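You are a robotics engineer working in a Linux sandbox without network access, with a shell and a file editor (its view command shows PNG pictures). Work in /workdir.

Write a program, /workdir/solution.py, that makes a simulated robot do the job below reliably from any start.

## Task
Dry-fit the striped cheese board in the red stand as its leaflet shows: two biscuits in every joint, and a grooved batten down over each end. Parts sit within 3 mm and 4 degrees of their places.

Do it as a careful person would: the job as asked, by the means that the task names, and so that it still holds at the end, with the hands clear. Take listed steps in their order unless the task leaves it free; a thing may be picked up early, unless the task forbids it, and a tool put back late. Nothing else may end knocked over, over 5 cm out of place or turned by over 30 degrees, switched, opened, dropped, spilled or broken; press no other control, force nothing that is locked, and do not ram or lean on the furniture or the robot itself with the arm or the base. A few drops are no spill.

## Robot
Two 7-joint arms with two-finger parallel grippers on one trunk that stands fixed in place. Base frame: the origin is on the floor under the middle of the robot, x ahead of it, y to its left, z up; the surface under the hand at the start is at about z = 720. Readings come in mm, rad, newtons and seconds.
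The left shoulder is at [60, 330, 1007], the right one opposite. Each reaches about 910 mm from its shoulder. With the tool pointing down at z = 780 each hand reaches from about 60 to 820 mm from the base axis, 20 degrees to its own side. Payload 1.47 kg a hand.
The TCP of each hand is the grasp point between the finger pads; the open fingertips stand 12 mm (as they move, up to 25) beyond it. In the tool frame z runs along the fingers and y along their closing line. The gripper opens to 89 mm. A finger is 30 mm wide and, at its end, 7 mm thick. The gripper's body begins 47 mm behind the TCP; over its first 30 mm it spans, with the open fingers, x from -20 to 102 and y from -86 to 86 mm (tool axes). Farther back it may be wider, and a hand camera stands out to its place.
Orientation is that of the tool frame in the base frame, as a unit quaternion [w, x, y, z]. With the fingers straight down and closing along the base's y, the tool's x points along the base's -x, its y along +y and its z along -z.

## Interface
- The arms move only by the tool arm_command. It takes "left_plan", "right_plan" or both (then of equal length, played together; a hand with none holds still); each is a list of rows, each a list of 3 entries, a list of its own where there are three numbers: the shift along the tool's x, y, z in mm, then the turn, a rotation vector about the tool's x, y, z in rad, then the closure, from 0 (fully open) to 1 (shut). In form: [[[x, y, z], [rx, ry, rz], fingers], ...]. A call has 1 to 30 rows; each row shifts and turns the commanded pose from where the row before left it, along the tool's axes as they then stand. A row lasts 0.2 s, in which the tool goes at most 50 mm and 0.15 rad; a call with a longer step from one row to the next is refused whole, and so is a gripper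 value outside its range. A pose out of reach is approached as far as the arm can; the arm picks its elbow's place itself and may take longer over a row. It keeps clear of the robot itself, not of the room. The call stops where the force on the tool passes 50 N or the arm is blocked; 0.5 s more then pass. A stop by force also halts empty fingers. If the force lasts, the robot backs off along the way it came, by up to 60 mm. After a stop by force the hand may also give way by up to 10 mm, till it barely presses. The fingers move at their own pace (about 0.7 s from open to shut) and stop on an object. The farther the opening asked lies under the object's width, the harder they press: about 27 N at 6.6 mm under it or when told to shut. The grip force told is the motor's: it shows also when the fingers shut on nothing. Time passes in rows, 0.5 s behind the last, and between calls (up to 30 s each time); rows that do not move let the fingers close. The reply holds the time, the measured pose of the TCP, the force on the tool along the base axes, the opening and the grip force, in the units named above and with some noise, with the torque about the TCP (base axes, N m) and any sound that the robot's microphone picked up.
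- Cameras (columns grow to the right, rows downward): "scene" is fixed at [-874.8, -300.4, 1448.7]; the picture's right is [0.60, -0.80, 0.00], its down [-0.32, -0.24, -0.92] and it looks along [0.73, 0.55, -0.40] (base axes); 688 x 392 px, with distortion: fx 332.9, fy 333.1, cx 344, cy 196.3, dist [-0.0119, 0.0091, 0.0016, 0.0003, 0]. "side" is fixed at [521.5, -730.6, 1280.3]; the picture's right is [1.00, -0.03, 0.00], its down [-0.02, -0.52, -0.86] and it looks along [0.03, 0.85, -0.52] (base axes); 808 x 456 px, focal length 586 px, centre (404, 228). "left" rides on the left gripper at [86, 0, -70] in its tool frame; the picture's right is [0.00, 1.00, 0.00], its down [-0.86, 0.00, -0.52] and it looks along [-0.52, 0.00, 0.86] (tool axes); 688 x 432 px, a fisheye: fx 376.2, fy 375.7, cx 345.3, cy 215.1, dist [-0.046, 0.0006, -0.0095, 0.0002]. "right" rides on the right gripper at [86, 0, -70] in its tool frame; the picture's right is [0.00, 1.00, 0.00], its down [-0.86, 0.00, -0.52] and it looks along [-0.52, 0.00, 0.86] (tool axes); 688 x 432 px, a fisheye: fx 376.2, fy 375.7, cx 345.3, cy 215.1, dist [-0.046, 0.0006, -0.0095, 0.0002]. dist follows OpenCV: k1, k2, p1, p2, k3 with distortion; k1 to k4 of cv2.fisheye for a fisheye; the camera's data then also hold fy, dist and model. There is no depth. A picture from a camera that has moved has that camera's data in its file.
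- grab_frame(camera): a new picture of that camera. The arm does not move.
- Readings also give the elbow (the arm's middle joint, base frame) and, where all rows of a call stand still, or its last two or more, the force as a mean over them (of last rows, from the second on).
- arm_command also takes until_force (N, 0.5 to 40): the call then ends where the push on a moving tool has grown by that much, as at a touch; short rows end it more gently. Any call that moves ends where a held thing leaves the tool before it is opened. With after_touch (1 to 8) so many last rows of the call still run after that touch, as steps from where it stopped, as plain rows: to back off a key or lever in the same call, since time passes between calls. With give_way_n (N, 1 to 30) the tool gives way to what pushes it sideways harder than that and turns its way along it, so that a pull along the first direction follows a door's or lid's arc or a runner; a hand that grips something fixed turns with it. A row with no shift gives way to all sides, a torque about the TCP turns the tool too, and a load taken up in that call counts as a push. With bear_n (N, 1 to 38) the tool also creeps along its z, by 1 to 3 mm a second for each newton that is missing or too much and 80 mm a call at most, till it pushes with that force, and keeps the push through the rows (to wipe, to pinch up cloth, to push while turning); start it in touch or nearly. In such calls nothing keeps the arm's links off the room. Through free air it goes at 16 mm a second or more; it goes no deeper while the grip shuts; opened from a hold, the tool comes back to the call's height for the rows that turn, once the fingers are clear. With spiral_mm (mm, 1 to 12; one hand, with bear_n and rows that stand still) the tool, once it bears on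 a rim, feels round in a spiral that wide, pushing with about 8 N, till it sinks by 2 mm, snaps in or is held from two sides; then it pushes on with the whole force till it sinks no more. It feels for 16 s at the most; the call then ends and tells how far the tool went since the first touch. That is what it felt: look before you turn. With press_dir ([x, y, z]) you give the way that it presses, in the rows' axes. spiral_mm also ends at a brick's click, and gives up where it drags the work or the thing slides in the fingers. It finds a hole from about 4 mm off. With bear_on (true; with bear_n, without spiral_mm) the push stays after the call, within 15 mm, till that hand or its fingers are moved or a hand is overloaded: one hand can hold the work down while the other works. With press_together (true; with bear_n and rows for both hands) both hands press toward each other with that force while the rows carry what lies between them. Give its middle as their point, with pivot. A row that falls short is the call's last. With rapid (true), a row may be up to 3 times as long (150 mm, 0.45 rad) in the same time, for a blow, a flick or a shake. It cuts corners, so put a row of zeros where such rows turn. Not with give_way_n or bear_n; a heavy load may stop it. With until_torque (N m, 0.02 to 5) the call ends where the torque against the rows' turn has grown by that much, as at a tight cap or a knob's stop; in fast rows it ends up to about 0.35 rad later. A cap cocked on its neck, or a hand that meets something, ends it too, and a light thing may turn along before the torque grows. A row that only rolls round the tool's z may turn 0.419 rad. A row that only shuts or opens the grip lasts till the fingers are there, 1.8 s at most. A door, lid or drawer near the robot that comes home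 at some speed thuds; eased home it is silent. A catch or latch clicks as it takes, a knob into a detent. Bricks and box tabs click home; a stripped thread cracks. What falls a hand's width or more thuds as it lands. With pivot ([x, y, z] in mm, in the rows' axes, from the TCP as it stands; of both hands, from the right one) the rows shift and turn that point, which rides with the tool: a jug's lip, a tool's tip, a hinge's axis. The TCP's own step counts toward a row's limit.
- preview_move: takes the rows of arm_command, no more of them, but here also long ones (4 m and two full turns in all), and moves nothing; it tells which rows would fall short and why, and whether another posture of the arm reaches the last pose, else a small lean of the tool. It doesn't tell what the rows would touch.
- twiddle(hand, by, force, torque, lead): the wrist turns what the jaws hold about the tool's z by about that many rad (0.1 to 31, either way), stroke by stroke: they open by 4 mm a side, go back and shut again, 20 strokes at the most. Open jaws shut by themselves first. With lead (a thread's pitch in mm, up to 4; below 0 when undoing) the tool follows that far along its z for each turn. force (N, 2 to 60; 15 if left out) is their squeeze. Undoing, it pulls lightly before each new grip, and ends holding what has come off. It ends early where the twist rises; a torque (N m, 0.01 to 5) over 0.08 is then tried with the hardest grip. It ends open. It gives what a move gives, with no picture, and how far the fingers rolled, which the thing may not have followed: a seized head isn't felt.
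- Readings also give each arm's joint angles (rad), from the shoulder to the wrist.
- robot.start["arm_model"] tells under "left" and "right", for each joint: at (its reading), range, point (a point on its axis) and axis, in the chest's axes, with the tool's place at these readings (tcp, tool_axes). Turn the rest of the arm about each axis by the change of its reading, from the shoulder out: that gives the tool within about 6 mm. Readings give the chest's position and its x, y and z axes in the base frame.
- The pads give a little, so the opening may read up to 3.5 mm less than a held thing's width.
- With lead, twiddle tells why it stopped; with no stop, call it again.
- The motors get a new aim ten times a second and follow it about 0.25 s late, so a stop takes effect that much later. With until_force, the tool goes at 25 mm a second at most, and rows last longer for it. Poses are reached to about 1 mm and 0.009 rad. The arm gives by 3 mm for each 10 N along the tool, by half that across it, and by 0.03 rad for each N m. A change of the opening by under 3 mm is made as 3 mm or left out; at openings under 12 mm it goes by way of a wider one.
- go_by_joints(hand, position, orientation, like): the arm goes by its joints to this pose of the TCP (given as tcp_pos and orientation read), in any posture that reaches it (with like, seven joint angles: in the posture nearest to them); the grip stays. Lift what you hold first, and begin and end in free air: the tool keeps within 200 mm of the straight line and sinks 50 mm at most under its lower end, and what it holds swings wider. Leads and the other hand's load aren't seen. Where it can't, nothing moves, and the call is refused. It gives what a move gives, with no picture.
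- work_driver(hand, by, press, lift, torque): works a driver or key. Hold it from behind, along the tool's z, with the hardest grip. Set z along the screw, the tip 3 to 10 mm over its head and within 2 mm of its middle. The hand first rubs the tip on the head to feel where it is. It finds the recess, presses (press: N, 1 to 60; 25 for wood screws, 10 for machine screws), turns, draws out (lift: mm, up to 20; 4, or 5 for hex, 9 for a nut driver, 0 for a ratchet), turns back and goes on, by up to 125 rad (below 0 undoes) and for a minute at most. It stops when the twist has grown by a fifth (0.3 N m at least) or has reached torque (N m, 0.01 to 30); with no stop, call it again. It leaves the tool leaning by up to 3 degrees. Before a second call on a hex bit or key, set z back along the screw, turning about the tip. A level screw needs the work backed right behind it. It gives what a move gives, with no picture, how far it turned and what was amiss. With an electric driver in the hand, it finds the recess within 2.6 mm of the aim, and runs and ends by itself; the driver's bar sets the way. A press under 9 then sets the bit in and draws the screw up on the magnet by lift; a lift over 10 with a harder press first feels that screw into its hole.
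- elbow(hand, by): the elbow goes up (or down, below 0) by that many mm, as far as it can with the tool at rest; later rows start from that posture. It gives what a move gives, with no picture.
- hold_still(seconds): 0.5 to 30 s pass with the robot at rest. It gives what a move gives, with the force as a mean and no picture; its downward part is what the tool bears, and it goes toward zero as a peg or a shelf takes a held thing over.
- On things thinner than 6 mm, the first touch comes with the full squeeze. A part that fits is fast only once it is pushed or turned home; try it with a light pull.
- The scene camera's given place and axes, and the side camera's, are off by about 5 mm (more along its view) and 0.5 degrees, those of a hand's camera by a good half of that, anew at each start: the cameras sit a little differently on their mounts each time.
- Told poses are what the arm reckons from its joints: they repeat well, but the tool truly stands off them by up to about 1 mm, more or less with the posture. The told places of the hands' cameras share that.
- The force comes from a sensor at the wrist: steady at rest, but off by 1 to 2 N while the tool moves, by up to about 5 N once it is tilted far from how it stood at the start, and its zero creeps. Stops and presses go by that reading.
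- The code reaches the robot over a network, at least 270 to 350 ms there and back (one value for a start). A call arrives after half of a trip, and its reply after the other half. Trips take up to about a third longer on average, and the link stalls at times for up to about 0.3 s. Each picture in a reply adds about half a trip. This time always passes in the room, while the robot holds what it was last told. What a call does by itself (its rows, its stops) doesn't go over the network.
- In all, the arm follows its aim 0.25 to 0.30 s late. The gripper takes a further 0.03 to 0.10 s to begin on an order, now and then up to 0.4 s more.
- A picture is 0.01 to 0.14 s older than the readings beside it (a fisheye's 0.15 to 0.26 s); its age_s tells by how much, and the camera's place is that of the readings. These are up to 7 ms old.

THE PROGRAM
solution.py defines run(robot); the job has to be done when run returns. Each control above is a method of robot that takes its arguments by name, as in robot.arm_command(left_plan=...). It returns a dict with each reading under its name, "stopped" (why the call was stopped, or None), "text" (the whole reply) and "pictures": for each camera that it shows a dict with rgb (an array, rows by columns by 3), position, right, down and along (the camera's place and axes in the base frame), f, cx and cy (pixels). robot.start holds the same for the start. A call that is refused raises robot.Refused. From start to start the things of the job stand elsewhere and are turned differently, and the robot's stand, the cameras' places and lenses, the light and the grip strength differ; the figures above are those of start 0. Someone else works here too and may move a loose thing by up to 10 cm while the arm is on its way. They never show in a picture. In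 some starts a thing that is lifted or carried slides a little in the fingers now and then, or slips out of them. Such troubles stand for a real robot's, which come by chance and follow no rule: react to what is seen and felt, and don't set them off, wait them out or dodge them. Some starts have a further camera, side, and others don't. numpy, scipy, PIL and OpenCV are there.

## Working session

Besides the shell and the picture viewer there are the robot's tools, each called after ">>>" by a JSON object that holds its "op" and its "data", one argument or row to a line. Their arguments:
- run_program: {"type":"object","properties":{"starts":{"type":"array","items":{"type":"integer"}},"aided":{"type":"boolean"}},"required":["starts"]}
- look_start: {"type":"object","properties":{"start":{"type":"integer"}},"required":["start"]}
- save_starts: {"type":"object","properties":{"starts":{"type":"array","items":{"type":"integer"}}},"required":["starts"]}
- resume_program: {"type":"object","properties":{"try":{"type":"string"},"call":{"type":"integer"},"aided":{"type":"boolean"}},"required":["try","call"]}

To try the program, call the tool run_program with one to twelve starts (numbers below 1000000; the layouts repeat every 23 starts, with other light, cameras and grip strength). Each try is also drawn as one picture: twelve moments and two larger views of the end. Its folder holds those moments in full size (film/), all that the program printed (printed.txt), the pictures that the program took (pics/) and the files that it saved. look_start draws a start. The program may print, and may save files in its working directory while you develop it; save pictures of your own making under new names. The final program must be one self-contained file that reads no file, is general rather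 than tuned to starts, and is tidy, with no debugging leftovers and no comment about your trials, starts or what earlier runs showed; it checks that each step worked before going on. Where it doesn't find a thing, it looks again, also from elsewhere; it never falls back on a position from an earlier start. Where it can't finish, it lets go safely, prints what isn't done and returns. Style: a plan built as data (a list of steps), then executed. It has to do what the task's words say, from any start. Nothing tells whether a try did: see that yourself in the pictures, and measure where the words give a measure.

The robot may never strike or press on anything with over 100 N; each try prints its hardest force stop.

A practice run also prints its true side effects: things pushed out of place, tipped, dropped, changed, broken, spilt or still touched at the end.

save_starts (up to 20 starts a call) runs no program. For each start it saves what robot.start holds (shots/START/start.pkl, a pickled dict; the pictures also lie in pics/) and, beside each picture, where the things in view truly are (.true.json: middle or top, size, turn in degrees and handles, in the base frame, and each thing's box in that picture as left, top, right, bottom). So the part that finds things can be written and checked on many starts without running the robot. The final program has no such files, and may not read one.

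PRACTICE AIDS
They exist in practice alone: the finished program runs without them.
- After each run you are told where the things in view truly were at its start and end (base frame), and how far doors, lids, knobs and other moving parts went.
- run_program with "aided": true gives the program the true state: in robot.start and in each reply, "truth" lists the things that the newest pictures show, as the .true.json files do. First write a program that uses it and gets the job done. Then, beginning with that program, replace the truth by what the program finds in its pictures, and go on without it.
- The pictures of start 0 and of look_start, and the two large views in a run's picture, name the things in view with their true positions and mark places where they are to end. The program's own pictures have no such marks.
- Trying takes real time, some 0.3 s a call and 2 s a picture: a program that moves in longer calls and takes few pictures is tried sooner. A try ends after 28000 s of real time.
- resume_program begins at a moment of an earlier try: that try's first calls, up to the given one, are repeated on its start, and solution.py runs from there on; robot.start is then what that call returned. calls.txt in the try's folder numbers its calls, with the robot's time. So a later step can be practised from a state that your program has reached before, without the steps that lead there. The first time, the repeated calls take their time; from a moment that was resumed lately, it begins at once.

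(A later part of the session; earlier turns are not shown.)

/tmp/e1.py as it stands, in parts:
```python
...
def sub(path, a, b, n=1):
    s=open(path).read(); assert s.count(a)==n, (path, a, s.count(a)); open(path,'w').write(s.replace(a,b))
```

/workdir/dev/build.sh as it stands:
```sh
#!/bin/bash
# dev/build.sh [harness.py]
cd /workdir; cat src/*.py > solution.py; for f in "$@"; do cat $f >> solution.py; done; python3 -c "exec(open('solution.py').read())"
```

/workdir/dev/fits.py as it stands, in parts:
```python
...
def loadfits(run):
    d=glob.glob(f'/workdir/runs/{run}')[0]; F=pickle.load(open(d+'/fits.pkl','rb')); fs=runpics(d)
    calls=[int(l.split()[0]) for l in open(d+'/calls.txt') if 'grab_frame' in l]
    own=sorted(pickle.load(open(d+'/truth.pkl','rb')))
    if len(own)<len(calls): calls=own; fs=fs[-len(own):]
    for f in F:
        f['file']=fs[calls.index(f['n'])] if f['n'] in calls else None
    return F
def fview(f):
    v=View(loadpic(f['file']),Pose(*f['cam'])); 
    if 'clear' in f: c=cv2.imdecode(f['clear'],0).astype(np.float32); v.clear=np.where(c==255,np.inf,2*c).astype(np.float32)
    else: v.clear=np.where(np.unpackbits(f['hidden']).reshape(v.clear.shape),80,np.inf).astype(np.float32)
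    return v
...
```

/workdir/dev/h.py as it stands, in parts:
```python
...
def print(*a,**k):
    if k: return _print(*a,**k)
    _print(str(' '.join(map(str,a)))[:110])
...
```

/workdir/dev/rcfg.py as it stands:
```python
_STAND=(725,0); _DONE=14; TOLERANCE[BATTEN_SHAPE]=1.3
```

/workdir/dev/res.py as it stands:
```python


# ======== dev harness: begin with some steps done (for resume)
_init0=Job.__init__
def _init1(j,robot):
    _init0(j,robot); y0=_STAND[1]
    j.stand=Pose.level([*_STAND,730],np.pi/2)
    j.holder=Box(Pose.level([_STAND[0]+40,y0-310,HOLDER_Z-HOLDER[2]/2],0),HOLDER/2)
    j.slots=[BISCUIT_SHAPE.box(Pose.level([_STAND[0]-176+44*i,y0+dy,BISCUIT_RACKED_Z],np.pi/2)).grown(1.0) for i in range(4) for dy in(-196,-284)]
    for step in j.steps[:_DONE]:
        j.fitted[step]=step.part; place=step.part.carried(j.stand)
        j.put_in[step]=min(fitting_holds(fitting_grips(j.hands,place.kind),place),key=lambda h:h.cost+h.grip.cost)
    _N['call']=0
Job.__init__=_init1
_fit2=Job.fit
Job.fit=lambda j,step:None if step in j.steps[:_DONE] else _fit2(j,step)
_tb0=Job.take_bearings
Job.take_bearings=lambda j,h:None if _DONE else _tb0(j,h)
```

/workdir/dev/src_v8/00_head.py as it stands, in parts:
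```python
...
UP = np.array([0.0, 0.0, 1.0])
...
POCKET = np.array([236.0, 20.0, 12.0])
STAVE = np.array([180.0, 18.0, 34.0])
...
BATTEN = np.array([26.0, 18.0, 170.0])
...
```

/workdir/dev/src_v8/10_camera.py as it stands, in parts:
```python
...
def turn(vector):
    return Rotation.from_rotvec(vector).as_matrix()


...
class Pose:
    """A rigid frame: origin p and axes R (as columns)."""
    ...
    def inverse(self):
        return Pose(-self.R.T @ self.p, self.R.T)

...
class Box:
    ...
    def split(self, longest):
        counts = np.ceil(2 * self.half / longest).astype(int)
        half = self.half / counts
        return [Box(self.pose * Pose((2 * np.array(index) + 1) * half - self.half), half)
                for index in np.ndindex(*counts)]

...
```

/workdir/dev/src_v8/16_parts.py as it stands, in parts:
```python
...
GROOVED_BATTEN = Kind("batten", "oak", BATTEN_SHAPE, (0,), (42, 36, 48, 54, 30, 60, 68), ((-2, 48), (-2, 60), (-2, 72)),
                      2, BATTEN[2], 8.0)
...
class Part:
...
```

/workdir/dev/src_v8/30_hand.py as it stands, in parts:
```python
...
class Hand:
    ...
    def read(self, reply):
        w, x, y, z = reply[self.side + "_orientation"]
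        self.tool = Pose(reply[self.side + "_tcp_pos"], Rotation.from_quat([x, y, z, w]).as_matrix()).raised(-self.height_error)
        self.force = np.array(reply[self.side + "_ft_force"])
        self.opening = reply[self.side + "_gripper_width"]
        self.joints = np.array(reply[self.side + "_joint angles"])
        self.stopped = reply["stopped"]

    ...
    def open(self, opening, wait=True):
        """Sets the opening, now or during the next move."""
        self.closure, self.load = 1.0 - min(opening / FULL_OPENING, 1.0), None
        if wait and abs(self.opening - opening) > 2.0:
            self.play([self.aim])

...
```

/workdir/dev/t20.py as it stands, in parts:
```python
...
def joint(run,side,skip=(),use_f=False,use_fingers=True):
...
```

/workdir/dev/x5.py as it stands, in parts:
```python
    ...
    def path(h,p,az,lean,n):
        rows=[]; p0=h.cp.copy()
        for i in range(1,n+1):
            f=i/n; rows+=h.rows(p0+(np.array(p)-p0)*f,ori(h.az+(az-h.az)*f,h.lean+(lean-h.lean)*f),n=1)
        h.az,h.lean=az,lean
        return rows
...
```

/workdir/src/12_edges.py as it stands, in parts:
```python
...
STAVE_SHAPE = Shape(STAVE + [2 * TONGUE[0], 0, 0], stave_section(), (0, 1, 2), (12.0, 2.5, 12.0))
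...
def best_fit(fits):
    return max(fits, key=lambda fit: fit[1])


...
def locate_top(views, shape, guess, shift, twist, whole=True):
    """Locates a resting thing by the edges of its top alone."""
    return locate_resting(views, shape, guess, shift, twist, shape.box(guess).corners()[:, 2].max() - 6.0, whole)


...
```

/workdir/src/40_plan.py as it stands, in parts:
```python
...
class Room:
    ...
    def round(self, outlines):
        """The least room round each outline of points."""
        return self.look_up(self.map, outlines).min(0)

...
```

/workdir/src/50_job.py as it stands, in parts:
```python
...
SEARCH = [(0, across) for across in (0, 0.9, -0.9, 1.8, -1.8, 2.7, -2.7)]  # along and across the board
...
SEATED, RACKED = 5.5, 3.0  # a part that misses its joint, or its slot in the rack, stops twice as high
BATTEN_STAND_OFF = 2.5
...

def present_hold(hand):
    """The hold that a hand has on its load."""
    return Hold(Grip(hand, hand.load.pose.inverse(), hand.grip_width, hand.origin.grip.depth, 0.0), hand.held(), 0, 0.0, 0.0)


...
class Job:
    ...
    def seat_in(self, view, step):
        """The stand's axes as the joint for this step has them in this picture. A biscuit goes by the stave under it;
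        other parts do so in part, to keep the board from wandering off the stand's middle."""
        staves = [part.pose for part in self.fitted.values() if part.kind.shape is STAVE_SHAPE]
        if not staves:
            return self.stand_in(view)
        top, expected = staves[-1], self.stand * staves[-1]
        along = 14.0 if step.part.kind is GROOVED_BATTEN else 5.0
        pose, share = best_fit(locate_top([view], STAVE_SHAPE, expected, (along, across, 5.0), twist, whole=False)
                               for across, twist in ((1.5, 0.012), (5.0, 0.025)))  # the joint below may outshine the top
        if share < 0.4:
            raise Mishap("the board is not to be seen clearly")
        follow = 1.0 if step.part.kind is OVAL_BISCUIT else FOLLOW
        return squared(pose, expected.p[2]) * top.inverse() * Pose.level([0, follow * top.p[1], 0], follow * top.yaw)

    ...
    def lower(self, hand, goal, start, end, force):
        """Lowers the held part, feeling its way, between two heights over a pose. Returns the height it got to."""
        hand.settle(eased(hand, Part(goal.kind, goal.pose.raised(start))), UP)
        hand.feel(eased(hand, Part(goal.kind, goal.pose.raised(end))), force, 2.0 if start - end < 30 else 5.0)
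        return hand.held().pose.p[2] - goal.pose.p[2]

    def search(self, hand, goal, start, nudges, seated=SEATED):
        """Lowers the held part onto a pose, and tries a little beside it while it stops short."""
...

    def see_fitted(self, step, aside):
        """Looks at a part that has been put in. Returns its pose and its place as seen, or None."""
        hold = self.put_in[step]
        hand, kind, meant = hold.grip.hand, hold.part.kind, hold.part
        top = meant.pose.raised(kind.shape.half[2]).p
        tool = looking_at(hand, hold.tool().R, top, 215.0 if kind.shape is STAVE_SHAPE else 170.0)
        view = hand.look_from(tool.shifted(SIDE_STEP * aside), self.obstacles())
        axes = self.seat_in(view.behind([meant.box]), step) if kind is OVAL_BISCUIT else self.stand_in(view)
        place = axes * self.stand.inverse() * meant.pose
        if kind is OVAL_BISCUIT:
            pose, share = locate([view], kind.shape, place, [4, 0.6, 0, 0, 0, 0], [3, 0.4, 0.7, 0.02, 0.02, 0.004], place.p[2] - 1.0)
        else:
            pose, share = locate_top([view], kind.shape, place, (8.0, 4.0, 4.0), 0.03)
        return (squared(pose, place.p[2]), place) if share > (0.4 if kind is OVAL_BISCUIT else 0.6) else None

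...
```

```bash
cd /workdir; grep -v "fit batten\|travel\|settle\|posture\|! arm" runs/032_start57/log.txt | sed -E 's/ +/ /g' | cut -c1-130 | awk '$1>=470 && $1<=700' | uniq | grep -v "feel\|shut" | head -130
```

```text
 470 947.1 fit stand pic 470 d[-0.4 0.2 -2.4] r[-0. 1. -4.] q1.00 
 470 947.1 fit stave pic 470 d[ 0.6 -1.1 -2.6] r[ 0. 1. -0.] q0.97 
 470 947.1 check [ 0.6 -1.1 0. ]
 470 947.1 STEP right batten
 474 954.0 take batten [ 730.3 -410.7 811. ] yaw 90.7 right tilt 0
 475 956.7 MISHAP in take the right hand met something on its way down to the batten
 475 956.7 RECOVER right [ 718.4 -424.8 922.2] az90 pi0 le36 w 30.4
 495 997.6 SURVEY stand [725. -99.7 730. ] 90.1 [('bat', [730.0, -410.0, 811.0], 89), ('bat', [802.0, -412.0, 811.0], 89)]
 495 997.6 STEP right batten
 499 1009.0 take batten [ 730.1 -411. 811. ] yaw 91.1 right tilt 0
 500 1011.6 MISHAP in take the right hand met something on its way down to the batten
 500 1011.6 RECOVER right [ 719.5 -424.3 922.3] az91 pi0 le36 w 29.6
 520 1051.4 find batten [ 730.9 -411.9 831.5] like 0.98
 520 1051.4 SURVEY stand [725. -99.7 730. ] 90.1 [('bat', [802.0, -412.0, 811.0], 89), ('batF', [731.0, -412.0, 832.0], -96)]
 520 1051.4 STEP right batten
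 531 1081.4 find batten None like 0.00
 531 1081.4 MISHAP in study the fallen batten is not to be seen clearly
 531 1081.4 RECOVER right [ 709.5 -345.7 920. ] az-24 pi-30 le38 w 88.8
 550 1119.1 find batten [ 730.6 -411.8 831.5] like 0.95
 550 1119.1 SURVEY stand [725. -99.7 730. ] 90.1 [('bat', [802.0, -412.0, 811.0], 90), ('batF', [731.0, -412.0, 832.0], -96)]
 550 1119.1 STEP right batten
 561 1145.8 find batten None like 0.00
 561 1145.8 MISHAP in study the fallen batten is not to be seen clearly
 561 1145.8 RECOVER right [ 689.9 -354.6 919.3] az-7 pi-30 le38 w 88.8
 580 1184.6 find batten [ 730.6 -412. 831.6] like 0.99
 580 1184.6 SURVEY stand [725. -99.7 730. ] 90.1 [('bat', [804.0, -412.0, 811.0], -101), ('batF', [731.0, -412.0, 832.0], 84)]
 580 1184.6 STEP right batten
 591 1213.9 find batten None like 0.00
 591 1213.9 MISHAP in study the fallen batten is not to be seen clearly
 591 1213.9 RECOVER right [ 674.6 -368.6 919.9] az10 pi-30 le38 w 88.8
 610 1251.5 find batten [ 730.5 -411.8 831.8] like 0.99
 610 1251.5 SURVEY stand [725. -99.7 730. ] 90.1 [('bat', [802.0, -412.0, 811.0], 89), ('batF', [731.0, -412.0, 832.0], 86)]
 610 1251.5 STEP right batten
 618 1273.7 find batten None like 0.00
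 618 1273.7 MISHAP in study the fallen batten is not to be seen clearly
 618 1273.7 RECOVER right [ 708.8 -345.3 919.7] az-24 pi-30 le38 w 88.8
 637 1313.0 find batten [ 730.8 -410.4 831.5] like 1.00
 637 1313.0 SURVEY stand [725. -99.7 730. ] 90.1 [('bat', [800.0, -410.0, 811.0], 89), ('batF', [731.0, -410.0, 831.0], -95)]
 637 1313.0 STEP right batten
 648 1341.9 find batten None like 0.00
 648 1341.9 MISHAP in study the fallen batten is not to be seen clearly
 648 1341.9 RECOVER right [ 690.8 -352.6 919.3] az-7 pi-30 le38 w 88.8
 667 1379.4 find batten [ 731.4 -411.3 831.6] like 1.00
 667 1379.4 SURVEY stand [725. -99.7 730. ] 90.1 [('bat', [804.0, -412.0, 811.0], 89), ('batF', [731.0, -411.0, 832.0], -95)]
 667 1379.4 STEP right batten
 678 1409.6 find batten None like 0.00
 678 1409.6 MISHAP in study the fallen batten is not to be seen clearly
 678 1409.6 RECOVER right [ 675.9 -368. 919.3] az10 pi-30 le38 w 88.8
 697 1447.5 find batten [ 731.3 -412.4 831.5] like 0.97
 697 1447.5 SURVEY stand [725. -99.7 730. ] 90.1 [('bat', [804.0, -412.0, 811.0], 101), ('batF', [731.0, -412.0, 831.0], -97)]
 697 1447.5 STEP right batten
```

```bash
cd /workdir; grep -n "lower ->\|STEP\|MISHAP" runs/032_start72/log.txt | sed -E 's/ +/ /g' | cut -c1-90 | head -70 | cut -d: -f2- | paste -sd'|' | cut -c1-4500; echo; grep -n "lower ->\|STEP\|MISHAP" runs/032_start57/log.txt | sed -E 's/ +/ /g' | cut -c1-90 | head -70 | cut -d: -f2- | paste -sd'|' | cut -c1-3500
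```

```text
 16 47.5 STEP stave 1, the slotted walnut stave| 30 76.9 lower -> 0.2| 34 81.3 STEP left biscuit of joint 1| 48 113.1 lower -> -0.6| 52 118.0 STEP right biscuit of joint 1| 65 147.0 lower -> -0.4| 69 151.9 STEP stave 2, the maple stave| 82 178.1 lower -> -0.1| 86 182.4 STEP left biscuit of joint 2| 98 205.8 lower -> -0.6| 102 210.2 STEP right biscuit of joint 2| 113 228.5 lower -> -0.7| 117 233.4 STEP stave 3, the cherry stave| 131 264.7 lower -> -0.0| 135 269.0 STEP left biscuit of joint 3| 148 294.6 lower -> -0.4| 152 299.4 STEP right biscuit of joint 3| 164 319.9 lower -> -0.0| 168 324.8 STEP stave 4, the maple stave| 179 348.0 lower -> 0.0| 185 354.6 STEP left biscuit of joint 4| 197 376.2 lower -> -0.5| 201 381.1 STEP right biscuit of joint 4| 214 403.3 lower -> -0.2| 218 407.8 STEP stave 5, the plain walnut stave| 236 444.3 lower -> 0.2| 240 449.0 STEP right batten| 249 468.6 MISHAP in take the right hand met something on its way down to the batten| 261 488.9 STEP right batten| 269 509.1 MISHAP in take the right hand met something on its way down to the batten| 289 548.0 STEP right batten| 297 567.8 MISHAP in study the fallen batten is not to be seen clearly| 316 605.0 STEP right batten| 324 625.3 MISHAP in study the fallen batten is not to be seen clearly| 343 662.5 STEP right batten| 354 692.3 MISHAP in study the fallen batten is not to be seen clearly| 373 729.6 STEP right batten| 384 758.7 MISHAP in study the fallen batten is not to be seen clearly| 403 795.5 STEP right batten| 411 816.3 MISHAP in study the fallen batten is not to be seen clearly| 430 853.8 STEP right batten| 438 880.9 MISHAP in study the fallen batten is not to be seen clearly| 457 918.9 STEP right batten| 468 953.8 MISHAP in study the fallen batten is not to be seen clearly| 487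 990.6 STEP right batten| 495 1011.4 MISHAP in study the fallen batten is not to be seen clearly| 514 1049.0 STEP right batten| 522 1076.0 MISHAP in study the fallen batten is not to be seen clearly| 541 1113.5 STEP right batten| 552 1140.8 MISHAP in study the fallen batten is not to be seen clearly

 16 48.1 STEP stave 1, the slotted walnut stave| 30 77.2 lower -> 0.5| 34 81.6 STEP left biscuit of joint 1| 48 113.7 lower -> 0.8| 52 118.2 STEP right biscuit of joint 1| 65 146.9 lower -> 0.9| 69 151.4 STEP stave 2, the maple stave| 82 176.6 lower -> -1.0| 86 181.3 STEP left biscuit of joint 2| 99 206.0 lower -> -0.4| 105 213.3 STEP right biscuit of joint 2| 112 224.3 MISHAP in play the biscuit has left the right hand| 127 252.9 STEP right biscuit of joint 2| 134 272.4 MISHAP in shut the right hand did not get the biscuit (opening 0.0)| 154 314.8 STEP right biscuit of joint 2| 190 412.0 lower -> 17.4| 194 418.7 lower -> 16.9| 198 425.8 lower -> 9.2| 202 432.4 lower -> 16.9| 206 439.6 lower -> 8.7| 210 446.0 lower -> 16.7| 214 453.0 lower -> 8.6| 221 465.2 lower -> 6.1| 224 470.6 lower -> 5.7| 227 475.9 lower -> 5.9| 229 479.5 lower -> 6.1| 233 486.1 lower -> 15.4| 237 492.7 lower -> 14.7| 241 499.2 lower -> 14.3| 242 500.3 MISHAP in fit the biscuit does not go in| 270 558.7 STEP right biscuit of joint 2| 316 686.5 lower -> 4.0| 324 695.8 STEP stave 3, the cherry stave| 337 717.4 lower -> -2.7| 341 722.1 STEP left biscuit of joint 3| 354 746.4 lower -> -0.6| 358 751.3 STEP right biscuit of joint 3| 371 773.6 lower -> -1.0| 375 778.5 STEP stave 4, the maple stave| 377 782.5 MISHAP in fit the maple stave is not where it was seen| 389 804.0 STEP stave 4, the maple stave| 403 838.5 lower -> -0.0| 407 843.2 STEP left biscuit of joint 4| 420 866.9 lower -> -0.8| 424 871.9 STEP right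 biscuit of joint 4| 436 893.0 lower -> -0.7| 440 897.9 STEP stave 5, the plain walnut stave| 452 921.5 lower -> -4.7| 466 942.7 lower -> 8.1| 470 947.1 STEP right batten| 475 956.7 MISHAP in take the right hand met something on its way down to the batten| 495 997.6 STEP right batten| 500 1011.6 MISHAP in take the right hand met something on its way down to the batten| 520 1051.4 STEP right batten| 531 1081.4 MISHAP in study the fallen batten is not to be seen clearly| 550 1119.1 STEP right batten| 561 1145.8 MISHAP in study the fallen batten is not to be seen clearly| 580 1184.6 STEP right batten| 591 1213.9 MISHAP in study the fallen batten is not to be seen clearly| 610 1251.5 STEP right batten| 618 1273.7 MISHAP in study the fallen batten is not to be seen clearly| 637 1313.0 STEP right batten| 648 1341.9 MISHAP in study the fallen batten is not to be seen clearly| 667 1379.4 STEP right batten| 678 1409.6 MISHAP in study the fallen batten is not to be seen clearly| 697 1447.5 STEP right batten| 705 1470.3 MISHAP in study the fallen batten is not to be seen clearly| 724 1508.6 STEP right batten| 735 1536.0 MISHAP in study the fallen batten is not to be seen clearly| 754 1573.6 STEP right batten
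```

```bash
cd /workdir; cat > /tmp/s1.py <<'E'
import glob,re
for f in sorted(glob.glob('runs/02[6-9]_*/log.txt')+glob.glob('runs/03*_*/log.txt')):
    cur=None; out=[]
    for l in open(f):
        if 'STEP' in l: cur=l.split('STEP')[1].strip()
        if cur and 'batten' in cur:
            if ' aim ' in l: out.append([cur[0]+' ov'+l.split('over')[1].strip()])
            m=re.search(r'lower -> (\S+)',l)
            if m and out: out[-1].append(round(float(m.group(1))))
    print(f[5:-8],' | '.join(' '.join(map(str,o)) for o in out))
E
python3 /tmp/s1.py | tail -60
```

```text
Traceback (most recent call last):
  File "/tmp/s1.py", line 7, in <module>
    if ' aim ' in l: out.append([cur[0]+' ov'+l.split('over')[1].strip()])
                                              ~~~~~~~~~~~~~~~^^^
IndexError: list index out of range
```

```bash
cd /workdir; sed -i "s/l.split('over')\[1\].strip()/(l+'over?').split('over')[1].strip()/" /tmp/s1.py; python3 /tmp/s1.py | tail -48
```

```text
026_start12 r ov? 15 -1 | l ov? 17 -1
026_start29 
026_start31 r ov? 15 -1 | l ov? 15 0
026_start32 r ov? 15 0 | l ov? 16 10 0
026_start34 r ov? 15 0 | l ov? 168 15 -2
026_start35 r ov? 170 170 16 12 12 12 12 12 12 12 12 12 12 | r ov? 15 -1 | l ov? 170 169 169 169 169 169 169 | l ov? 169 169 169 169 169 169 169 | l ov? 169 169 169 169 169 169 169 | l ov? 170 169 169 170 169 169 169 | l ov? 169 170 169 169 169 169 169 | l ov? 169 169 169 169 169 169 169 | l ov? 169 169 169 169 170 169 169 | l ov? 169 169 169 169 169 169 169 | l ov? 169 169 169 169 169 169 169 | l ov? 169 169 169 169 169 169 169 | l ov? 169 169 169 169 169 168 169 | l ov? 169 169 169 169 169 169 169
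026_start37 r ov? 15 -1 | l ov? 16 -1
026_start39 r ov? 16 -2 | l ov? 170 170 170 16 0
027_start35 l ov11.2 15 9 0
028_start35 l ov11.7 16 0
029_start35 l ov-1.4 170 170 170 170 170 170 170 | l ov11.2 15 10 10 10 0 0 0
030_start25 r ov0.7 16 9 -2 | l ov0.9 15 10 10 10 0
030_start27 r ov1.2 16 0 | l ov0.6 16 0
030_start29 r ov1.7 15 3 | l ov2.2 15 0 0
030_start35 r ov-0.8 15 11 0 | l ov1.8 16 9 9 9 -1 0
030_start39 r ov0.3 15 -1 0 | l ov-1.4 15 -1
030_start44 r ov-0.7 15 0 | l ov0.7 15 -2
030_start45 r ov0.2 16 0 | l ov-0.5 16 0
030_start47 r ov0.2 15 10 1 | l ov2.5 15 0
030_start48 r ov-0.9 16 11 0 | l ov-1.6 18 0
030_start50 r ov0.5 169 15 10 9 -1 | l ov1.9 15 -1
031_start51 r ov-0.7 16 -1 | l ov-0.5 18 10 0
031_start52 r ov-0.9 15 0 | l ov-0.6 15 -1
031_start53 r ov-0.5 16 -1 | l ov-0.6 16 0
031_start54 r ov1.8 16 0 | l ov1.6 16 0
031_start55 r ov0.8 169 169 15 0 | l ov2.3 16 -1
031_start56 r ov-1.5 15 0 | l ov-1.3 16 -1
031_start57 r ov-1.8 134 134 32 17 10 10 10 10 10 10 10 10 10 9 | r ov-11.6 14 10 10 10 10 10 10 10 10 10 10 | r ov-3.7 15 10 7 10 -2 | l ov13.9 15 11 11 11 11 10 10 10 10 10 10 | l ov-2.5 16 0
031_start58 r ov0.6 15 -1 | l ov1.4 15 0
031_start59 r ov-1.5 15 -1 | l ov-1.9 16 0
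031_start60 r ov1.8 15 -1 | l ov0.4 15 0
031_start61 r ov0.5 16 -1 0 | l ov-1.2 15 -1
031_start62 r ov-0.2 16 0 | l ov-1.9 15 1
032_start54 r ov0.9 16 0 | l ov0.3 15 -1 0
032_start57 
032_start63 r ov-0.6 15 -1 | l ov0.6 16 0
032_start64 r ov-0.3 15 -1 | l ov-2.1 15 -1
032_start65 r ov1.0 14 12 12 3 | l ov-0.9 14 8 8 8 -2 0
032_start66 r ov-1.4 16 0 | l ov0.1 15 11 11 11 11 11 11 10 10 10 11 | l ov-12.8 15 11 11 11 11 11 11 11 11 11 11 | l ov-14.7 16 11 11 11 11 11 11 11 11 11 11 | l ov-13.6 15 11 10 10 11 11 11 11 11 11 11 | l ov-11.9 15 11 11 10 11 11 11 11 11 11 11 | l ov-16.0 16 9 -1 | r ov-2.3 15 0 0 0
032_start67 r ov0.2 16 0 | l ov1.2 16 -1
032_start68 r ov0.5 15 0 | l ov1.4 16 -1
032_start69 r ov0.8 15 -2 | l ov1.9 16 0
032_start70 r ov0.1 15 -2 | l ov-0.6 15 9 0
032_start71 r ov0.5 16 -1 | l ov-0.3 15 -1
032_start72 
```

```bash
cd /workdir; cp -r src dev/src_v9; grep -n "SEARCH\|self.search\|SEATED\|RACKED\b" src/*.py; sed -n 278,304p src/50_job.py; cat /tmp/e1.py; sed -n 1,45p src/10_camera.py
```

```text
src/50_job.py:8:SEARCH = [(0, across) for across in (0, 0.9, -0.9, 1.8, -1.8, 2.7, -2.7)]  # along and across the board
src/50_job.py:9:BATTEN_SEARCH = [(0.4, 0), (1.8, 0), (0.4, 0.9), (0.4, -0.9), (1.8, 1), (1.8, -1), (3.0, 0), (-1.0, 0), (0.4, 1.8), (0.4, -1.8)]
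src/50_job.py:10:SEATED, RACKED = 5.5, 3.0  # a part that misses its joint, or its slot in the rack, stops twice as high
src/50_job.py:296:            self.search(hand, hold.part, 26.0, SEARCH, RACKED)
src/50_job.py:482:    def search(self, hand, goal, start, nudges, seated=SEATED):
src/50_job.py:495:            return self.search(hand, goal, start, SEARCH)
src/50_job.py:497:        for k, (_, across) in enumerate(SEARCH):
src/50_job.py:501:                return self.search(hand, goal, foot, BATTEN_SEARCH)

    def set_down(self, hold, height=15.0):
        hand, spot = hold.grip.hand, hold.part
        tool = tilted(spot, hold.tilt) * hand.load.pose.inverse()
        hand.travel(tool.raised(height), self.obstacles(), [tool])
        hand.feel(tool.raised(-6.0), 3.0, 2.0)
        moved = Part(spot.kind, squared(hand.held().pose, spot.pose.p[2]), True, spot.fallen)
        self.loose.append(moved)
        self.let_go(hand, hold.grip.depth)
        return moved

    def put_back(self, hand):
        """Puts a held biscuit back in the rack if it came from there, and any other part on the bench."""
        hold, kind = hand.origin, hand.load.kind
        self.use(hand)
        hand.play([hand.within_reach(hand.aim.raised(min(kind.travel + 20.0, 1100.0 - hand.aim.p[2])))], 12.0)
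        if kind is OVAL_BISCUIT and not hold.part.fallen:
            hand.travel(eased(hand, Part(kind, hold.part.pose.raised(30.0))), self.obstacles())
            self.search(hand, hold.part, 26.0, SEARCH, RACKED)
            return self.let_go(hand, hold.grip.depth)
        step, held = next(step for step in self.open_steps() if step.part.kind is kind), [present_hold(hand)]
        transfer = (kind is not OVAL_BISCUIT and self.plan_aside(held, hand.load, step)
                    or plan_laying_out(held, Room(self.bare, self.obstacles()).spots(as_lying(hand.load)), self.obstacles()))
        if not transfer and (hold.part.fallen or not hold.part.free):
            raise Mishap(f"there is no room to put the {kind.name} down")
        self.set_down(transfer.put if transfer else hold, 45.0)

import re
def sub(path, a, b, n=1):
    s=open(path).read(); assert s.count(a)==n, (path, a, s.count(a)); open(path,'w').write(s.replace(a,b))
# ---------------------------------------------------------------- poses, boxes and pictures

def unit(vector):
    return vector / np.linalg.norm(vector)


def turn(vector):
    return Rotation.from_rotvec(vector).as_matrix()


def turn_between(a, b):
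    """Rotation vector, in base axes, that takes orientation a to b."""
    return Rotation.from_matrix(b @ a.T).as_rotvec()


class Pose:
    """A rigid frame: origin p and axes R (as columns)."""

    def __init__(self, p=(0, 0, 0), R=None):
        self.p = np.array(p, float)
        self.R = np.eye(3) if R is None else np.array(R, float)

    @staticmethod
    def level(p, yaw):
        return Pose(p, turn([0, 0, yaw]))

    @property
    def yaw(self):
        return math.atan2(self.R[1, 0], self.R[0, 0])

    def __mul__(self, other):
        return Pose(self.p + self.R @ other.p, self.R @ other.R)

    def inverse(self):
        return Pose(-self.R.T @ self.p, self.R.T)

    def to_base(self, points):
        return np.asarray(points, float) @ self.R.T + self.p

    def to_local(self, points):
        return (np.asarray(points, float) - self.p) @ self.R

    def nudged(self, step):
        """Shifted and turned by six numbers in its own axes."""
        return self * Pose(step[:3], turn(step[3:]))
```

```bash
cd /workdir; cat > /tmp/e2.py <<'E'
exec(open('/tmp/e1.py').read())
p='src/50_job.py'
sub(p,'''SEARCH = [(0, across) for across in (0, 0.9, -0.9, 1.8, -1.8, 2.7, -2.7)]  # along and across the board
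BATTEN_SEARCH = [(0.4, 0), (1.8, 0), (0.4, 0.9), (0.4, -0.9), (1.8, 1), (1.8, -1), (3.0, 0), (-1.0, 0), (0.4, 1.8), (0.4, -1.8)]
''','''SEARCH = (0, 0.9, -0.9, 1.8, -1.8, 2.7, -2.7)  # across the board
FOOT_SEARCH = ((0, 0), (1.8, 0.9), (2.8, -0.9), (3.8, 1.8), (4.8, -1.8), (5.8, 0))  # toward the board, and toward the robot
''')
sub(p,'''def present_hold(hand):''','''def beside(part):
    """A part at its place, and ever farther to either side of it."""
    return [Part(part.kind, part.pose * Pose([0, across, 0])) for across in SEARCH]


def swung_in(batten):
    """A batten at its place, and with its foot ever nearer to the board: each press on the rim of the stand's pocket
    turns it outward between the fingers."""
    fingers, near_side = UP * 30.0, -np.sign(batten.pose.R[0, 1])
    for inward, nearer in FOOT_SEARCH:
        R = turn([0, -inward / (fingers[2] + BATTEN[2] / 2), 0])
        yield Part(batten.kind, batten.pose * Pose(fingers - R @ fingers + [0.4, near_side * nearer, 0], R))


def present_hold(hand):''')
sub(p,'''self.search(hand, hold.part, 26.0, SEARCH, RACKED)''','''self.search(hand, beside(hold.part), 26.0, RACKED)''')
a=open(p).read(); i=a.index('    def search(self'); j=a.index('    def see_fitted')
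a=a[:i]+'''    def search(self, hand, places, start, seated=SEATED):
        """Lowers the held part onto one place after the other, till it gets down, or much farther than before."""
        for place in places:
            height = self.lower(hand, place, start, -6.0, place.kind.push)
            if height < seated:
                return True
            start, seated = min(start, height + 5.0), max(seated, height - 6.5)
        return False

    def seat(self, hand, goal, overhang):
        """Puts the held part into its joint. A batten slides down a little off the board and closes up at the foot."""
        kind, start = goal.kind, goal.kind.travel + 4.0
        if kind is not GROOVED_BATTEN:
            return self.search(hand, beside(goal), start)
        foot, stand_off = POCKET[2] + 4.0, max(BATTEN_STAND_OFF, overhang + 1.0)
        for place in beside(goal):
            height = self.lower(hand, Part(kind, place.pose * Pose([-stand_off, 0, 0])), start, foot, kind.push)
            if height < foot + 3.0:
                return self.search(hand, swung_in(goal), foot)
            stand_off += 0.5 if height > kind.travel - STAVE[2] / 2 else 2.5  # farther down, a stave juts out
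            start = height + 5.0
        return False

'''+a[j:]
open(p,'w').write(a)
E
python3 /tmp/e2.py; grep -n "beside" src/*.py; python3 -c "
import numpy as np
from scipy.spatial.transform import Rotation as R
M=R.from_rotvec([0,-1.8/115,0]).as_matrix(); f=np.array([0,0,30.]); print(M@np.array([0,0,-85.])+f-M@f)"; cat dev/t58.py | head -60
```

```text
src/20_find.py:107:# Lines along the faces that have slots or a groove. The outer two run beside the recess.
src/50_job.py:25:def beside(part):
src/50_job.py:310:            self.search(hand, beside(hold.part), 26.0, RACKED)
src/50_job.py:473:        beside = SIDE_STEP + UP * (kind.travel + 14.0)
src/50_job.py:476:            beside = UP * 55.0 + self.stand.R[:, 0] * (math.copysign(SLOT_OFFSET, back) - step.part.pose.p[0])
src/50_job.py:478:        view = hand.look_from(pose.shifted(beside) * hand.load.pose.inverse(), self.obstacles(), way_in)
src/50_job.py:509:            return self.search(hand, beside(goal), start)
src/50_job.py:511:        for place in beside(goal):
[  1.7999265    0.         -84.98591333]
# all seat_in fits: across offset, q; by step kind
exec(open('/workdir/dev/fits.py').read().split("if __name__")[0])
import collections
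R=[]
for d in sorted(glob.glob('/workdir/runs/0*_start*')):
    n=int(os.path.basename(d)[:3])
    if n not in (26,30,31) and n<32: continue
    try: F=loadfits(os.path.basename(d))
    except Exception as e: continue
    for f in F:
        if f['shape']=='stave' and abs(np.array(f['slack'])[1]-5)<.01 and f['floor']>750 and np.array(f['slack'])[5]==0.025:
            g=Pose(*f['guess']); p=Pose(*f['pose']); dd=g.inverse()*p
            R.append((os.path.basename(d),f['n'],int(round((g.p[2]-745)/34)),f['slack'][0],dd.p,dd.yaw,f['q'],g.to_local(f['cam'][0]),f))
pickle.dump(R,open('/tmp/seat.pkl','wb'))
G=collections.defaultdict(list)
for r in R: G[(r[2],r[3],abs(r[7][1])>25)].append(r)
for k in sorted(G):
    a=np.array([r[4][1] for r in G[k]]); q=np.array([r[6] for r in G[k]])
    print(k,len(a),'|across| pct',np.percentile(abs(a),[50,90,97,100]).round(1),'q pct',np.percentile(q,[0,3,10,50]).round(2))
for r in R:
    if abs(r[4][1])>2.6 or r[6]<0.6: print(r[0],r[1],'lvl',r[2],r[4].round(1),'%.0f q%.2f'%(1000*r[5],r[6]),'cam',r[7].round())
```

```bash
cd /workdir; sed -i '473,478s/beside/vantage/' src/50_job.py; sed -n 470,480p src/50_job.py; cat dev/t59.py; sed -n 1,40p dev/fits.py; grep -n "def locate_top" -A22 src/*.py
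```

```text
        """Looks at the held part and the board together. Returns the part at its place, as seen, and how far the board
        overhangs that place: along the board, a batten goes by the stand."""
        hand, kind, pose = hold.grip.hand, hold.part.kind, hold.part.pose
        vantage = SIDE_STEP + UP * (kind.travel + 14.0)
        if kind is OVAL_BISCUIT:
            back = -hold.tool().R[:, 2] @ self.stand.R[:, 0]
            vantage = UP * 55.0 + self.stand.R[:, 0] * (math.copysign(SLOT_OFFSET, back) - step.part.pose.p[0])
        way_in = [eased(hand, Part(kind, pose.raised(height))) for height in np.linspace(kind.travel + 4.0, 0, 3)]
        view = hand.look_from(pose.shifted(vantage) * hand.load.pose.inverse(), self.obstacles(), way_in)
        expected = hand.held().pose
        seen, share = locate_held(view, kind.shape, expected)
exec(open('/workdir/dev/fits.py').read().split("if __name__")[0])
R=pickle.load(open('/tmp/seat.pkl','rb'))
for r in R:
    f=r[8]
    if r[2]!=4 or not f['file']: continue
    v=fview(f); g=Pose(*f['guess']); out=''
    for sh,s in ((0,5),(0,1.5),(-2.5,1.2),(2.5,1.2)):
        p,q=locate_top([v],STAVE_SHAPE,g*Pose([0,sh,0]),(14,s,5),0.025 if s>2 else 0.012,whole=False); d=g.inverse()*p
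        out+=' | %5.1f %4.1f %3.0f q%.2f'%(d.p[0],d.p[1],1000*d.yaw,q)
    print(r[0][:11],r[1],out)
# dev/fits.py RUN i j ... : overlays of logged fits ; importable helpers
exec(open('/workdir/dev/env.py').read())
SH={'stand':STAND_SHAPE,'stave':STAVE_SHAPE,'biscuit':BISCUIT_SHAPE,'batten':BATTEN_SHAPE}
def loadfits(run):
    d=glob.glob(f'/workdir/runs/{run}')[0]; F=pickle.load(open(d+'/fits.pkl','rb')); fs=runpics(d)
    calls=[int(l.split()[0]) for l in open(d+'/calls.txt') if 'grab_frame' in l]
    own=sorted(pickle.load(open(d+'/truth.pkl','rb')))
    if len(own)<len(calls): calls=own; fs=fs[-len(own):]
    for f in F:
        f['file']=fs[calls.index(f['n'])] if f['n'] in calls else None
    return F
def fview(f):
    v=View(loadpic(f['file']),Pose(*f['cam'])); 
    if 'clear' in f: c=cv2.imdecode(f['clear'],0).astype(np.float32); v.clear=np.where(c==255,np.inf,2*c).astype(np.float32)
    else: v.clear=np.where(np.unpackbits(f['hidden']).reshape(v.clear.shape),80,np.inf).astype(np.float32)
    return v
def crop(im,v,p,s,w=600,h=700):
    u=v.project(p)*s; x=int(np.clip(u[0]-w/2,0,im.shape[1]-w)); y=int(np.clip(u[1]-h/2,0,max(0,im.shape[0]-h))); return im[y:y+h,x:x+w]
def overlay(F,n,s=2,w=500,h=860):
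    im=None
    for f in F:
        if f['n']==n:
            v=fview(f); im=draw(v,Pose(*f['pose']),SH[f['shape']],im,s=s,floor=f['floor']); p=f['pose'][0]
    im=crop(im,v,p,s,w,h).copy(); cv2.putText(im,str(n),(5,20),0,.7,(255,255,0),2); return im
if __name__=='__main__':
    F=loadfits(sys.argv[1]); s=int(os.environ.get('S',2))
    save(hst([overlay(F,int(n),s,int(os.environ.get('W',450)),int(os.environ.get('H',860))) for n in sys.argv[2:]]),'a')
src/12_edges.py:226:def locate_top(views, shape, guess, shift, twist, whole=True):
src/12_edges.py-227-    """Locates a resting thing by the edges of its top alone."""
src/12_edges.py-228-    return locate_resting(views, shape, guess, shift, twist, shape.box(guess).corners()[:, 2].max() - 6.0, whole)
src/12_edges.py-229-
src/12_edges.py-230-
src/12_edges.py-231-def locate_held(view, shape, expected):
src/12_edges.py-232-    """Locates a gripped thing, which can only have slid in the plane of the finger pads. The camera sees just the tip
src/12_edges.py-233-    of a biscuit and the upper end of a batten."""
src/12_edges.py-234-    if shape is BISCUIT_SHAPE:
src/12_edges.py-235-        pose, share = locate([view], shape, expected, [8, 0, 0, 0, 0, 0], [4, 0.5, 0.3, 0.003, 0.003, 0.005])
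src/12_edges.py-236-        return pose if share > 0.4 else expected, 1.0
src/12_edges.py-237-    if shape is BATTEN_SHAPE:
src/12_edges.py-238-        views, guesses = [view.uncovered()], [expected.raised(-drop) for drop in range(0, 50, 8)]
src/12_edges.py-239-        poses = [locate(views, BATTEN_END, guess, [8, 0, 4, 0, 0, 0], [4, 0.5, 4, 0.002, 0.002, 0.01])[0] for guess in guesses]
src/12_edges.py-240-        pose = max(poses, key=lambda pose: edge_strength(views, BATTEN_END, pose))
src/12_edges.py-241-        return locate(views, BATTEN_RIM, pose, np.zeros(6), [1, 0.5, 1, 0.002, 0.002, 0.01])
src/12_edges.py-242-    pose, share = best_fit(locate([view], shape, expected, [along, 0.6, 9, 0, 0, 0], [5, 0.5, 3, 0.003, 0.003, 0.005], whole=whole)
src/12_edges.py-243-                           for along, whole in ((10, False), (2, True)))
src/12_edges.py-244-    slid = abs(expected.to_local(pose.p)[0]) > 1.5 or expected.p[2] - pose.p[2] > 2.5
src/12_edges.py-245-    return pose if slid else expected, share
src/12_edges.py-246-
src/12_edges.py-247-
src/12_edges.py-248-def rolled_fits(views, shape, guess, degrees, across, along):
```

```bash
cd /workdir; dev/build.sh >/dev/null; cat > dev/t66.py <<'E'
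exec(open('/workdir/dev/fits.py').read().split("if __name__")[0])
import random
n=0; bad=0
for d in sorted(glob.glob('/workdir/runs/03[012]_start*'))[::2]:
    try: F=loadfits(os.path.basename(d))
    except Exception as e: continue
    for f in F:
        s=np.array(f['slack'])
        if f['shape']=='stave' and s[0]==5 and s[1]==5 and s[5]==0.025 and f['file'] and f['floor']>750:
            v=fview(f); g=Pose(*f['guess']); r=[]
            for along in (5,14):
                p,q=best_fit(locate_top([v],STAVE_SHAPE,g,(along,a,5.0),t,whole=False) for a,t in ((1.5,0.012),(5.0,0.025)))
                r.append(((g.inverse()*p).p,q))
            n+=1
            if np.abs(r[0][0]-r[1][0])[:2].max()>1.0:
                bad+=1; print(os.path.basename(d),f['n'],'lvl',round((g.p[2]-745)/34),r[0][0].round(1),'%.2f'%r[0][1],r[1][0].round(1),'%.2f'%r[1][1])
print(n,bad)
E
time python3 dev/t66.py 2>&1 | tail -40
```

```text
031_start59 335 lvl 2 [-1.1 -0.3 -1.2] 1.00 [-3.1 -0.2  1.9] 1.00
354 1
real	1m22.939s
user	2m31.452s
sys	0m3.350s
```

```bash
cd /workdir; sed -n 150,228p src/12_edges.py
```

```text
    leeway = np.asarray(leeway, float)

    def residuals(x):
        gap = gaps(x * leeway) / EDGE_NOISE
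        return np.concatenate([np.sign(gap) * 2.0 * np.sqrt(np.log1p(gap * gap / 4.0) + 1e-12), x])

    plain = least_squares(lambda x: np.concatenate([gaps(x * leeway) / EDGE_NOISE, x]),
                          np.zeros(len(leeway)), loss="soft_l1", f_scale=2.0, max_nfev=25).x
    return least_squares(residuals, plain, max_nfev=25).x * leeway


def best_step(sights, pose, slack, size):
    """Coarse search, within the slack, for the shift and turn with most edge support."""
    counts = np.minimum(np.ceil(slack / np.repeat([0.6, 0.6 / size], 3)), [45, 20, 20, 20, 20, 20]).astype(int)
    steps = np.stack(np.meshgrid(*[np.linspace(-s, s, 2 * n + 1) for s, n in zip(slack, counts)]), -1).reshape(-1, 6)
    score = -0.3 * np.sum((steps / np.maximum(slack, 1e-9)) ** 2, axis=1)
    for view, pieces in sights:
        effect = np.hstack([pieces[:, 2], np.cross(pieces[:, 0], pieces[:, 2])])
        score += Profiles(view, pose, pieces, (np.abs(effect) @ slack).max() + 1.0).support(steps @ effect.T)
    return steps[score.argmax()]


def locate(views, shape, guess, slack, leeway, floor=BENCH_Z + 2, whole=True):
    """Moves a guessed pose onto the edges seen.

    Slack is how far to search and leeway how far the guess is trusted, as shifts and turns in its own axes.
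    Returns the pose and the share of the edges in sight that were found, lengthwise or crosswise, whichever is less.
    Unless the whole pose is asked for, the ends may be out of sight.
    """
    def sights(pose):
        pairs = [(view, shape.edges(view, pose, floor)) for view in views]
        return [(view, pieces) for view, pieces in pairs if len(pieces)]

    slack = np.array(slack, float)
    step = best_step(sights(guess), guess, slack, shape.half.max())
    for reach in (1.5, 1.2, 0.9):
        pose, searched = guess.nudged(step), step * (slack > 0)
        profiles = [Profiles(view, pose, pieces, reach) for view, pieces in sights(pose)]
        found = [(profile.view, *profile.peaks()) for profile in profiles]
        if not found:
            return guess, 0.0

        def gaps(x):
            moved = guess.nudged(searched + x[:6])
            return np.concatenate([edge_gaps(view, view.camera, moved, pieces, pixels) - x[6]
                                   for view, pieces, pixels in found])

        change = solve(gaps, [*leeway, 0.2])
        step = searched + change[:6]
    matched = np.concatenate([pieces for _, pieces, _ in found])[np.abs(gaps(change)) < 1.2]
    in_sight = np.concatenate([profile.in_sight() for profile in profiles])
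    found, sought = (np.bincount(np.abs(pieces[:, 1, 0]) > 1e-6, minlength=2) for pieces in (matched, in_sight))
    crosswise, lengthwise = found / np.maximum(sought, 1)
    if not whole and (crosswise < 0.4 or sought[0] < 2):
        return guess.nudged(step * [0, 1, 1, 1, 1, 1]), lengthwise * (sought[1] > 5)
    return guess.nudged(step), min(crosswise, lengthwise)


def best_fit(fits):
    return max(fits, key=lambda fit: fit[1])


def edge_strength(views, shape, pose, floor=BENCH_Z + 2):
    """How sharply the pictures show the edges of a thing at this pose."""
    sights = [(view, shape.edges(view, pose, floor)) for view in views]
    return sum(np.log1p(Profiles(view, pose, pieces, 0.45).contrast.max(1) / 6.0).sum() for view, pieces in sights if len(pieces))


def locate_resting(views, shape, guess, shift, twist, floor=BENCH_Z + 2, whole=True):
    """Locates a thing that rests at a known height and may only be shifted, and twisted about the vertical."""
    upright = np.abs(guess.R[2]) > 0.7
    slack = [*np.where(upright, 0.0, shift), *np.where(upright, twist, 0.0)]
    leeway = [*np.where(upright, 1.0, 2.0), *np.where(upright, max(twist, 0.004) / 2, 0.002)]
    return locate(views, shape, guess, slack, leeway, floor, whole)


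def locate_top(views, shape, guess, shift, twist, whole=True):
    """Locates a resting thing by the edges of its top alone."""
    return locate_resting(views, shape, guess, shift, twist, shape.box(guess).corners()[:, 2].max() - 6.0, whole)
```

```bash
cd /workdir; cat > /tmp/e2.py <<'E'
exec(open('/tmp/e1.py').read())
p='src/50_job.py'
sub(p,'''        along = 14.0 if step.part.kind is GROOVED_BATTEN else 5.0
''','')
sub(p,"expected, (along, across, 5.0), twist","expected, (14.0, across, 5.0), twist")
E
python3 /tmp/e2.py; grep -n "STEP left batten" -B3 -A3 runs/032_start66/log.txt | cut -c1-120 | head -12; sed -n 298,308p runs/032_start66/calls.txt | cut -c1-100; grep SURVEY runs/032_start66/log.txt | head -1 | cut -c1-100
```

```text
366- 304  574.7       fit stand pic 304 d[-1.5  0.  -0.1] r[-0.  1. -4.] q1.00 
367- 304  574.7       fit batten pic 304 d[ 0.2 -0.2  1.4] r[0. 0. 6.] q1.00 
368- 304  574.7    check [ 0.2 -0.3  0. ]
369: 304  574.7 STEP left batten
370- 304  574.7 ASIDE batten [ 798. -260.  811.]
371- 305  579.9     travel right [ 766.7 -257.3  962.3] az-3 pi0 le25 miss 1.2 q [ 0.2  0.5 -0.2  1.5  0.   0.7  0.2]
372- 306  579.9       fit batten pic 306 d[ 5.4 -4.5 -0.6] r[-0. -0. 23.] q0.62 
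--
476- 383  741.5     travel right [ 579.5 -350.  1019.5] az0 pi0 le42 miss 1.3 q [-0.2 -0.2  0.2  2.5  0.3  0.2 -0.3]
477- 385  744.4     travel right [ 578.  -120.3 1020. ] az0 pi0 le42 miss 2.6 q [-0.8 -0.3  1.2  2.3 -0.2  0.3  0.6]
478- 386  744.4 SURVEY stand [724.7  51.3 730. ] 90.2 [('bat', [562.0, 0.0, 805.0], -3)]
479: 386  744.4 STEP left batten
298 565.3 s arm_command
299 566.9 s arm_command
300 570.0 s arm_command
301 571.8 s arm_command
302 573.2 s arm_command
303 574.7 s arm_command
304 575.1 s grab_frame
305 579.9 s arm_command
306 580.2 s grab_frame
307 582.8 s arm_command
308 583.1 s grab_frame
  11   25.2 SURVEY stand [723.4  48.3 730. ] 90.4 [('pla', [603.0, 348.0, 737.0], 7), ('che', [822.0
```

```bash
cd /workdir; echo "_STAND=(725,50); _DONE=14" > dev/rcfg.py; dev/build.sh dev/h.py dev/res.py dev/rcfg.py; python3 -m py_compile solution.py
```

```text
(no output)
```

>>> {"op": "resume_program", "data": {
  "try": "032_start66",
  "call": 304
}}

```text
start 66: the program ran to its end; ended at 682 s after 51 calls; force stops 0; side effects: none; picture: runs/033_start66/film.png
truly, at the start (base frame, mm): 
truly, at the end (base frame, mm): tongued walnut stave middle [725.0, 50.0, 745.0], turned 90.0 degrees; tongued maple stave middle [725.0, 51.0, 779.0], turned 90.0 degrees; tongued cherry stave middle [724.0, 51.0, 813.0], turned -90.0 degrees; tongued maple stave middle [724.0, 50.0, 847.0], turned -90.0 degrees; tongued walnut stave middle [725.0, 51.0, 881.0], turned -90.0 degrees; grooved oak batten middle [725.0, -53.0, 813.0], turned -90.0 degrees; grooved oak batten middle [725.0, 154.0, 813.0], turned 90.0 degrees; brown mailer left inner wall middle [625.0, -554.0, 721.0], turned to 0.0 degrees (shut 90.0, open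 0.0); brown mailer left wall top middle [625.0, -580.0, 721.0], turned to -0.0 degrees (shut 90.0, open 0.0); brown mailer left outer wall middle [625.0, -607.0, 721.0], turned to -0.0 degrees (shut 90.0, open 0.0); brown mailer left front ear middle [551.0, -613.0, 721.0], turned to -0.0 degrees (shut 90.0, open 0.0); brown mailer left back ear middle [699.0, -613.0, 721.0], turned to 0.0 degrees (shut 90.0, open 0.0); brown mailer left lid wing middle [776.0, -626.0, 721.0], turned to 0.0 degrees (shut 90.0, open 0.0); brown mailer front wall middle [550.0, -720.0, 721.0], turned to 0.0 degrees (shut 90.0, open 0.0); brown mailer middle [625.0, -720.0, 721.0], turned -90.0 degrees; brown mailer back wall middle [701.0, -720.0, 721.0], turned to -0.0 degrees (shut 90.0, open 0.0)
truly, parts that move: brown mailer left inner wall turns from 90 (shut) to 0 (open) degrees: 0 at the start, 0 to 0 on the way, 0 at the end; brown mailer left wall top turns from 90 (shut) to 0 (open) degrees: -0 at the start, -0 to -0 on the way, -0 at the end; brown mailer left outer wall turns from 90 (shut) to 0 (open) degrees: -0 at the start, -0 to -0 on the way, -0 at the end; brown mailer left front ear turns from 90 (shut) to 0 (open) degrees: -0 at the start, -0 to -0 on the way, -0 at the end; brown mailer left back ear turns from 90 (shut) to 0 (open) degrees: 0 at the start, 0 to 0 on the way, 0 at the end; brown mailer left lid wing turns from 90 (shut) to 0 (open) degrees: 0 at the start, 0 to 0 on the way, 0 at the end; brown mailer front wall turns from 90 (shut) to 0 (open) degrees: 0 at the start, 0 to 0 on the way, 0 at the end; brown mailer back wall turns from 90 (shut) to 0 (open) degrees: -0 at the start, -0 to -0 on the way, -0 at the end
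The board is dry-fitted.
calls 51 t 682.3
```

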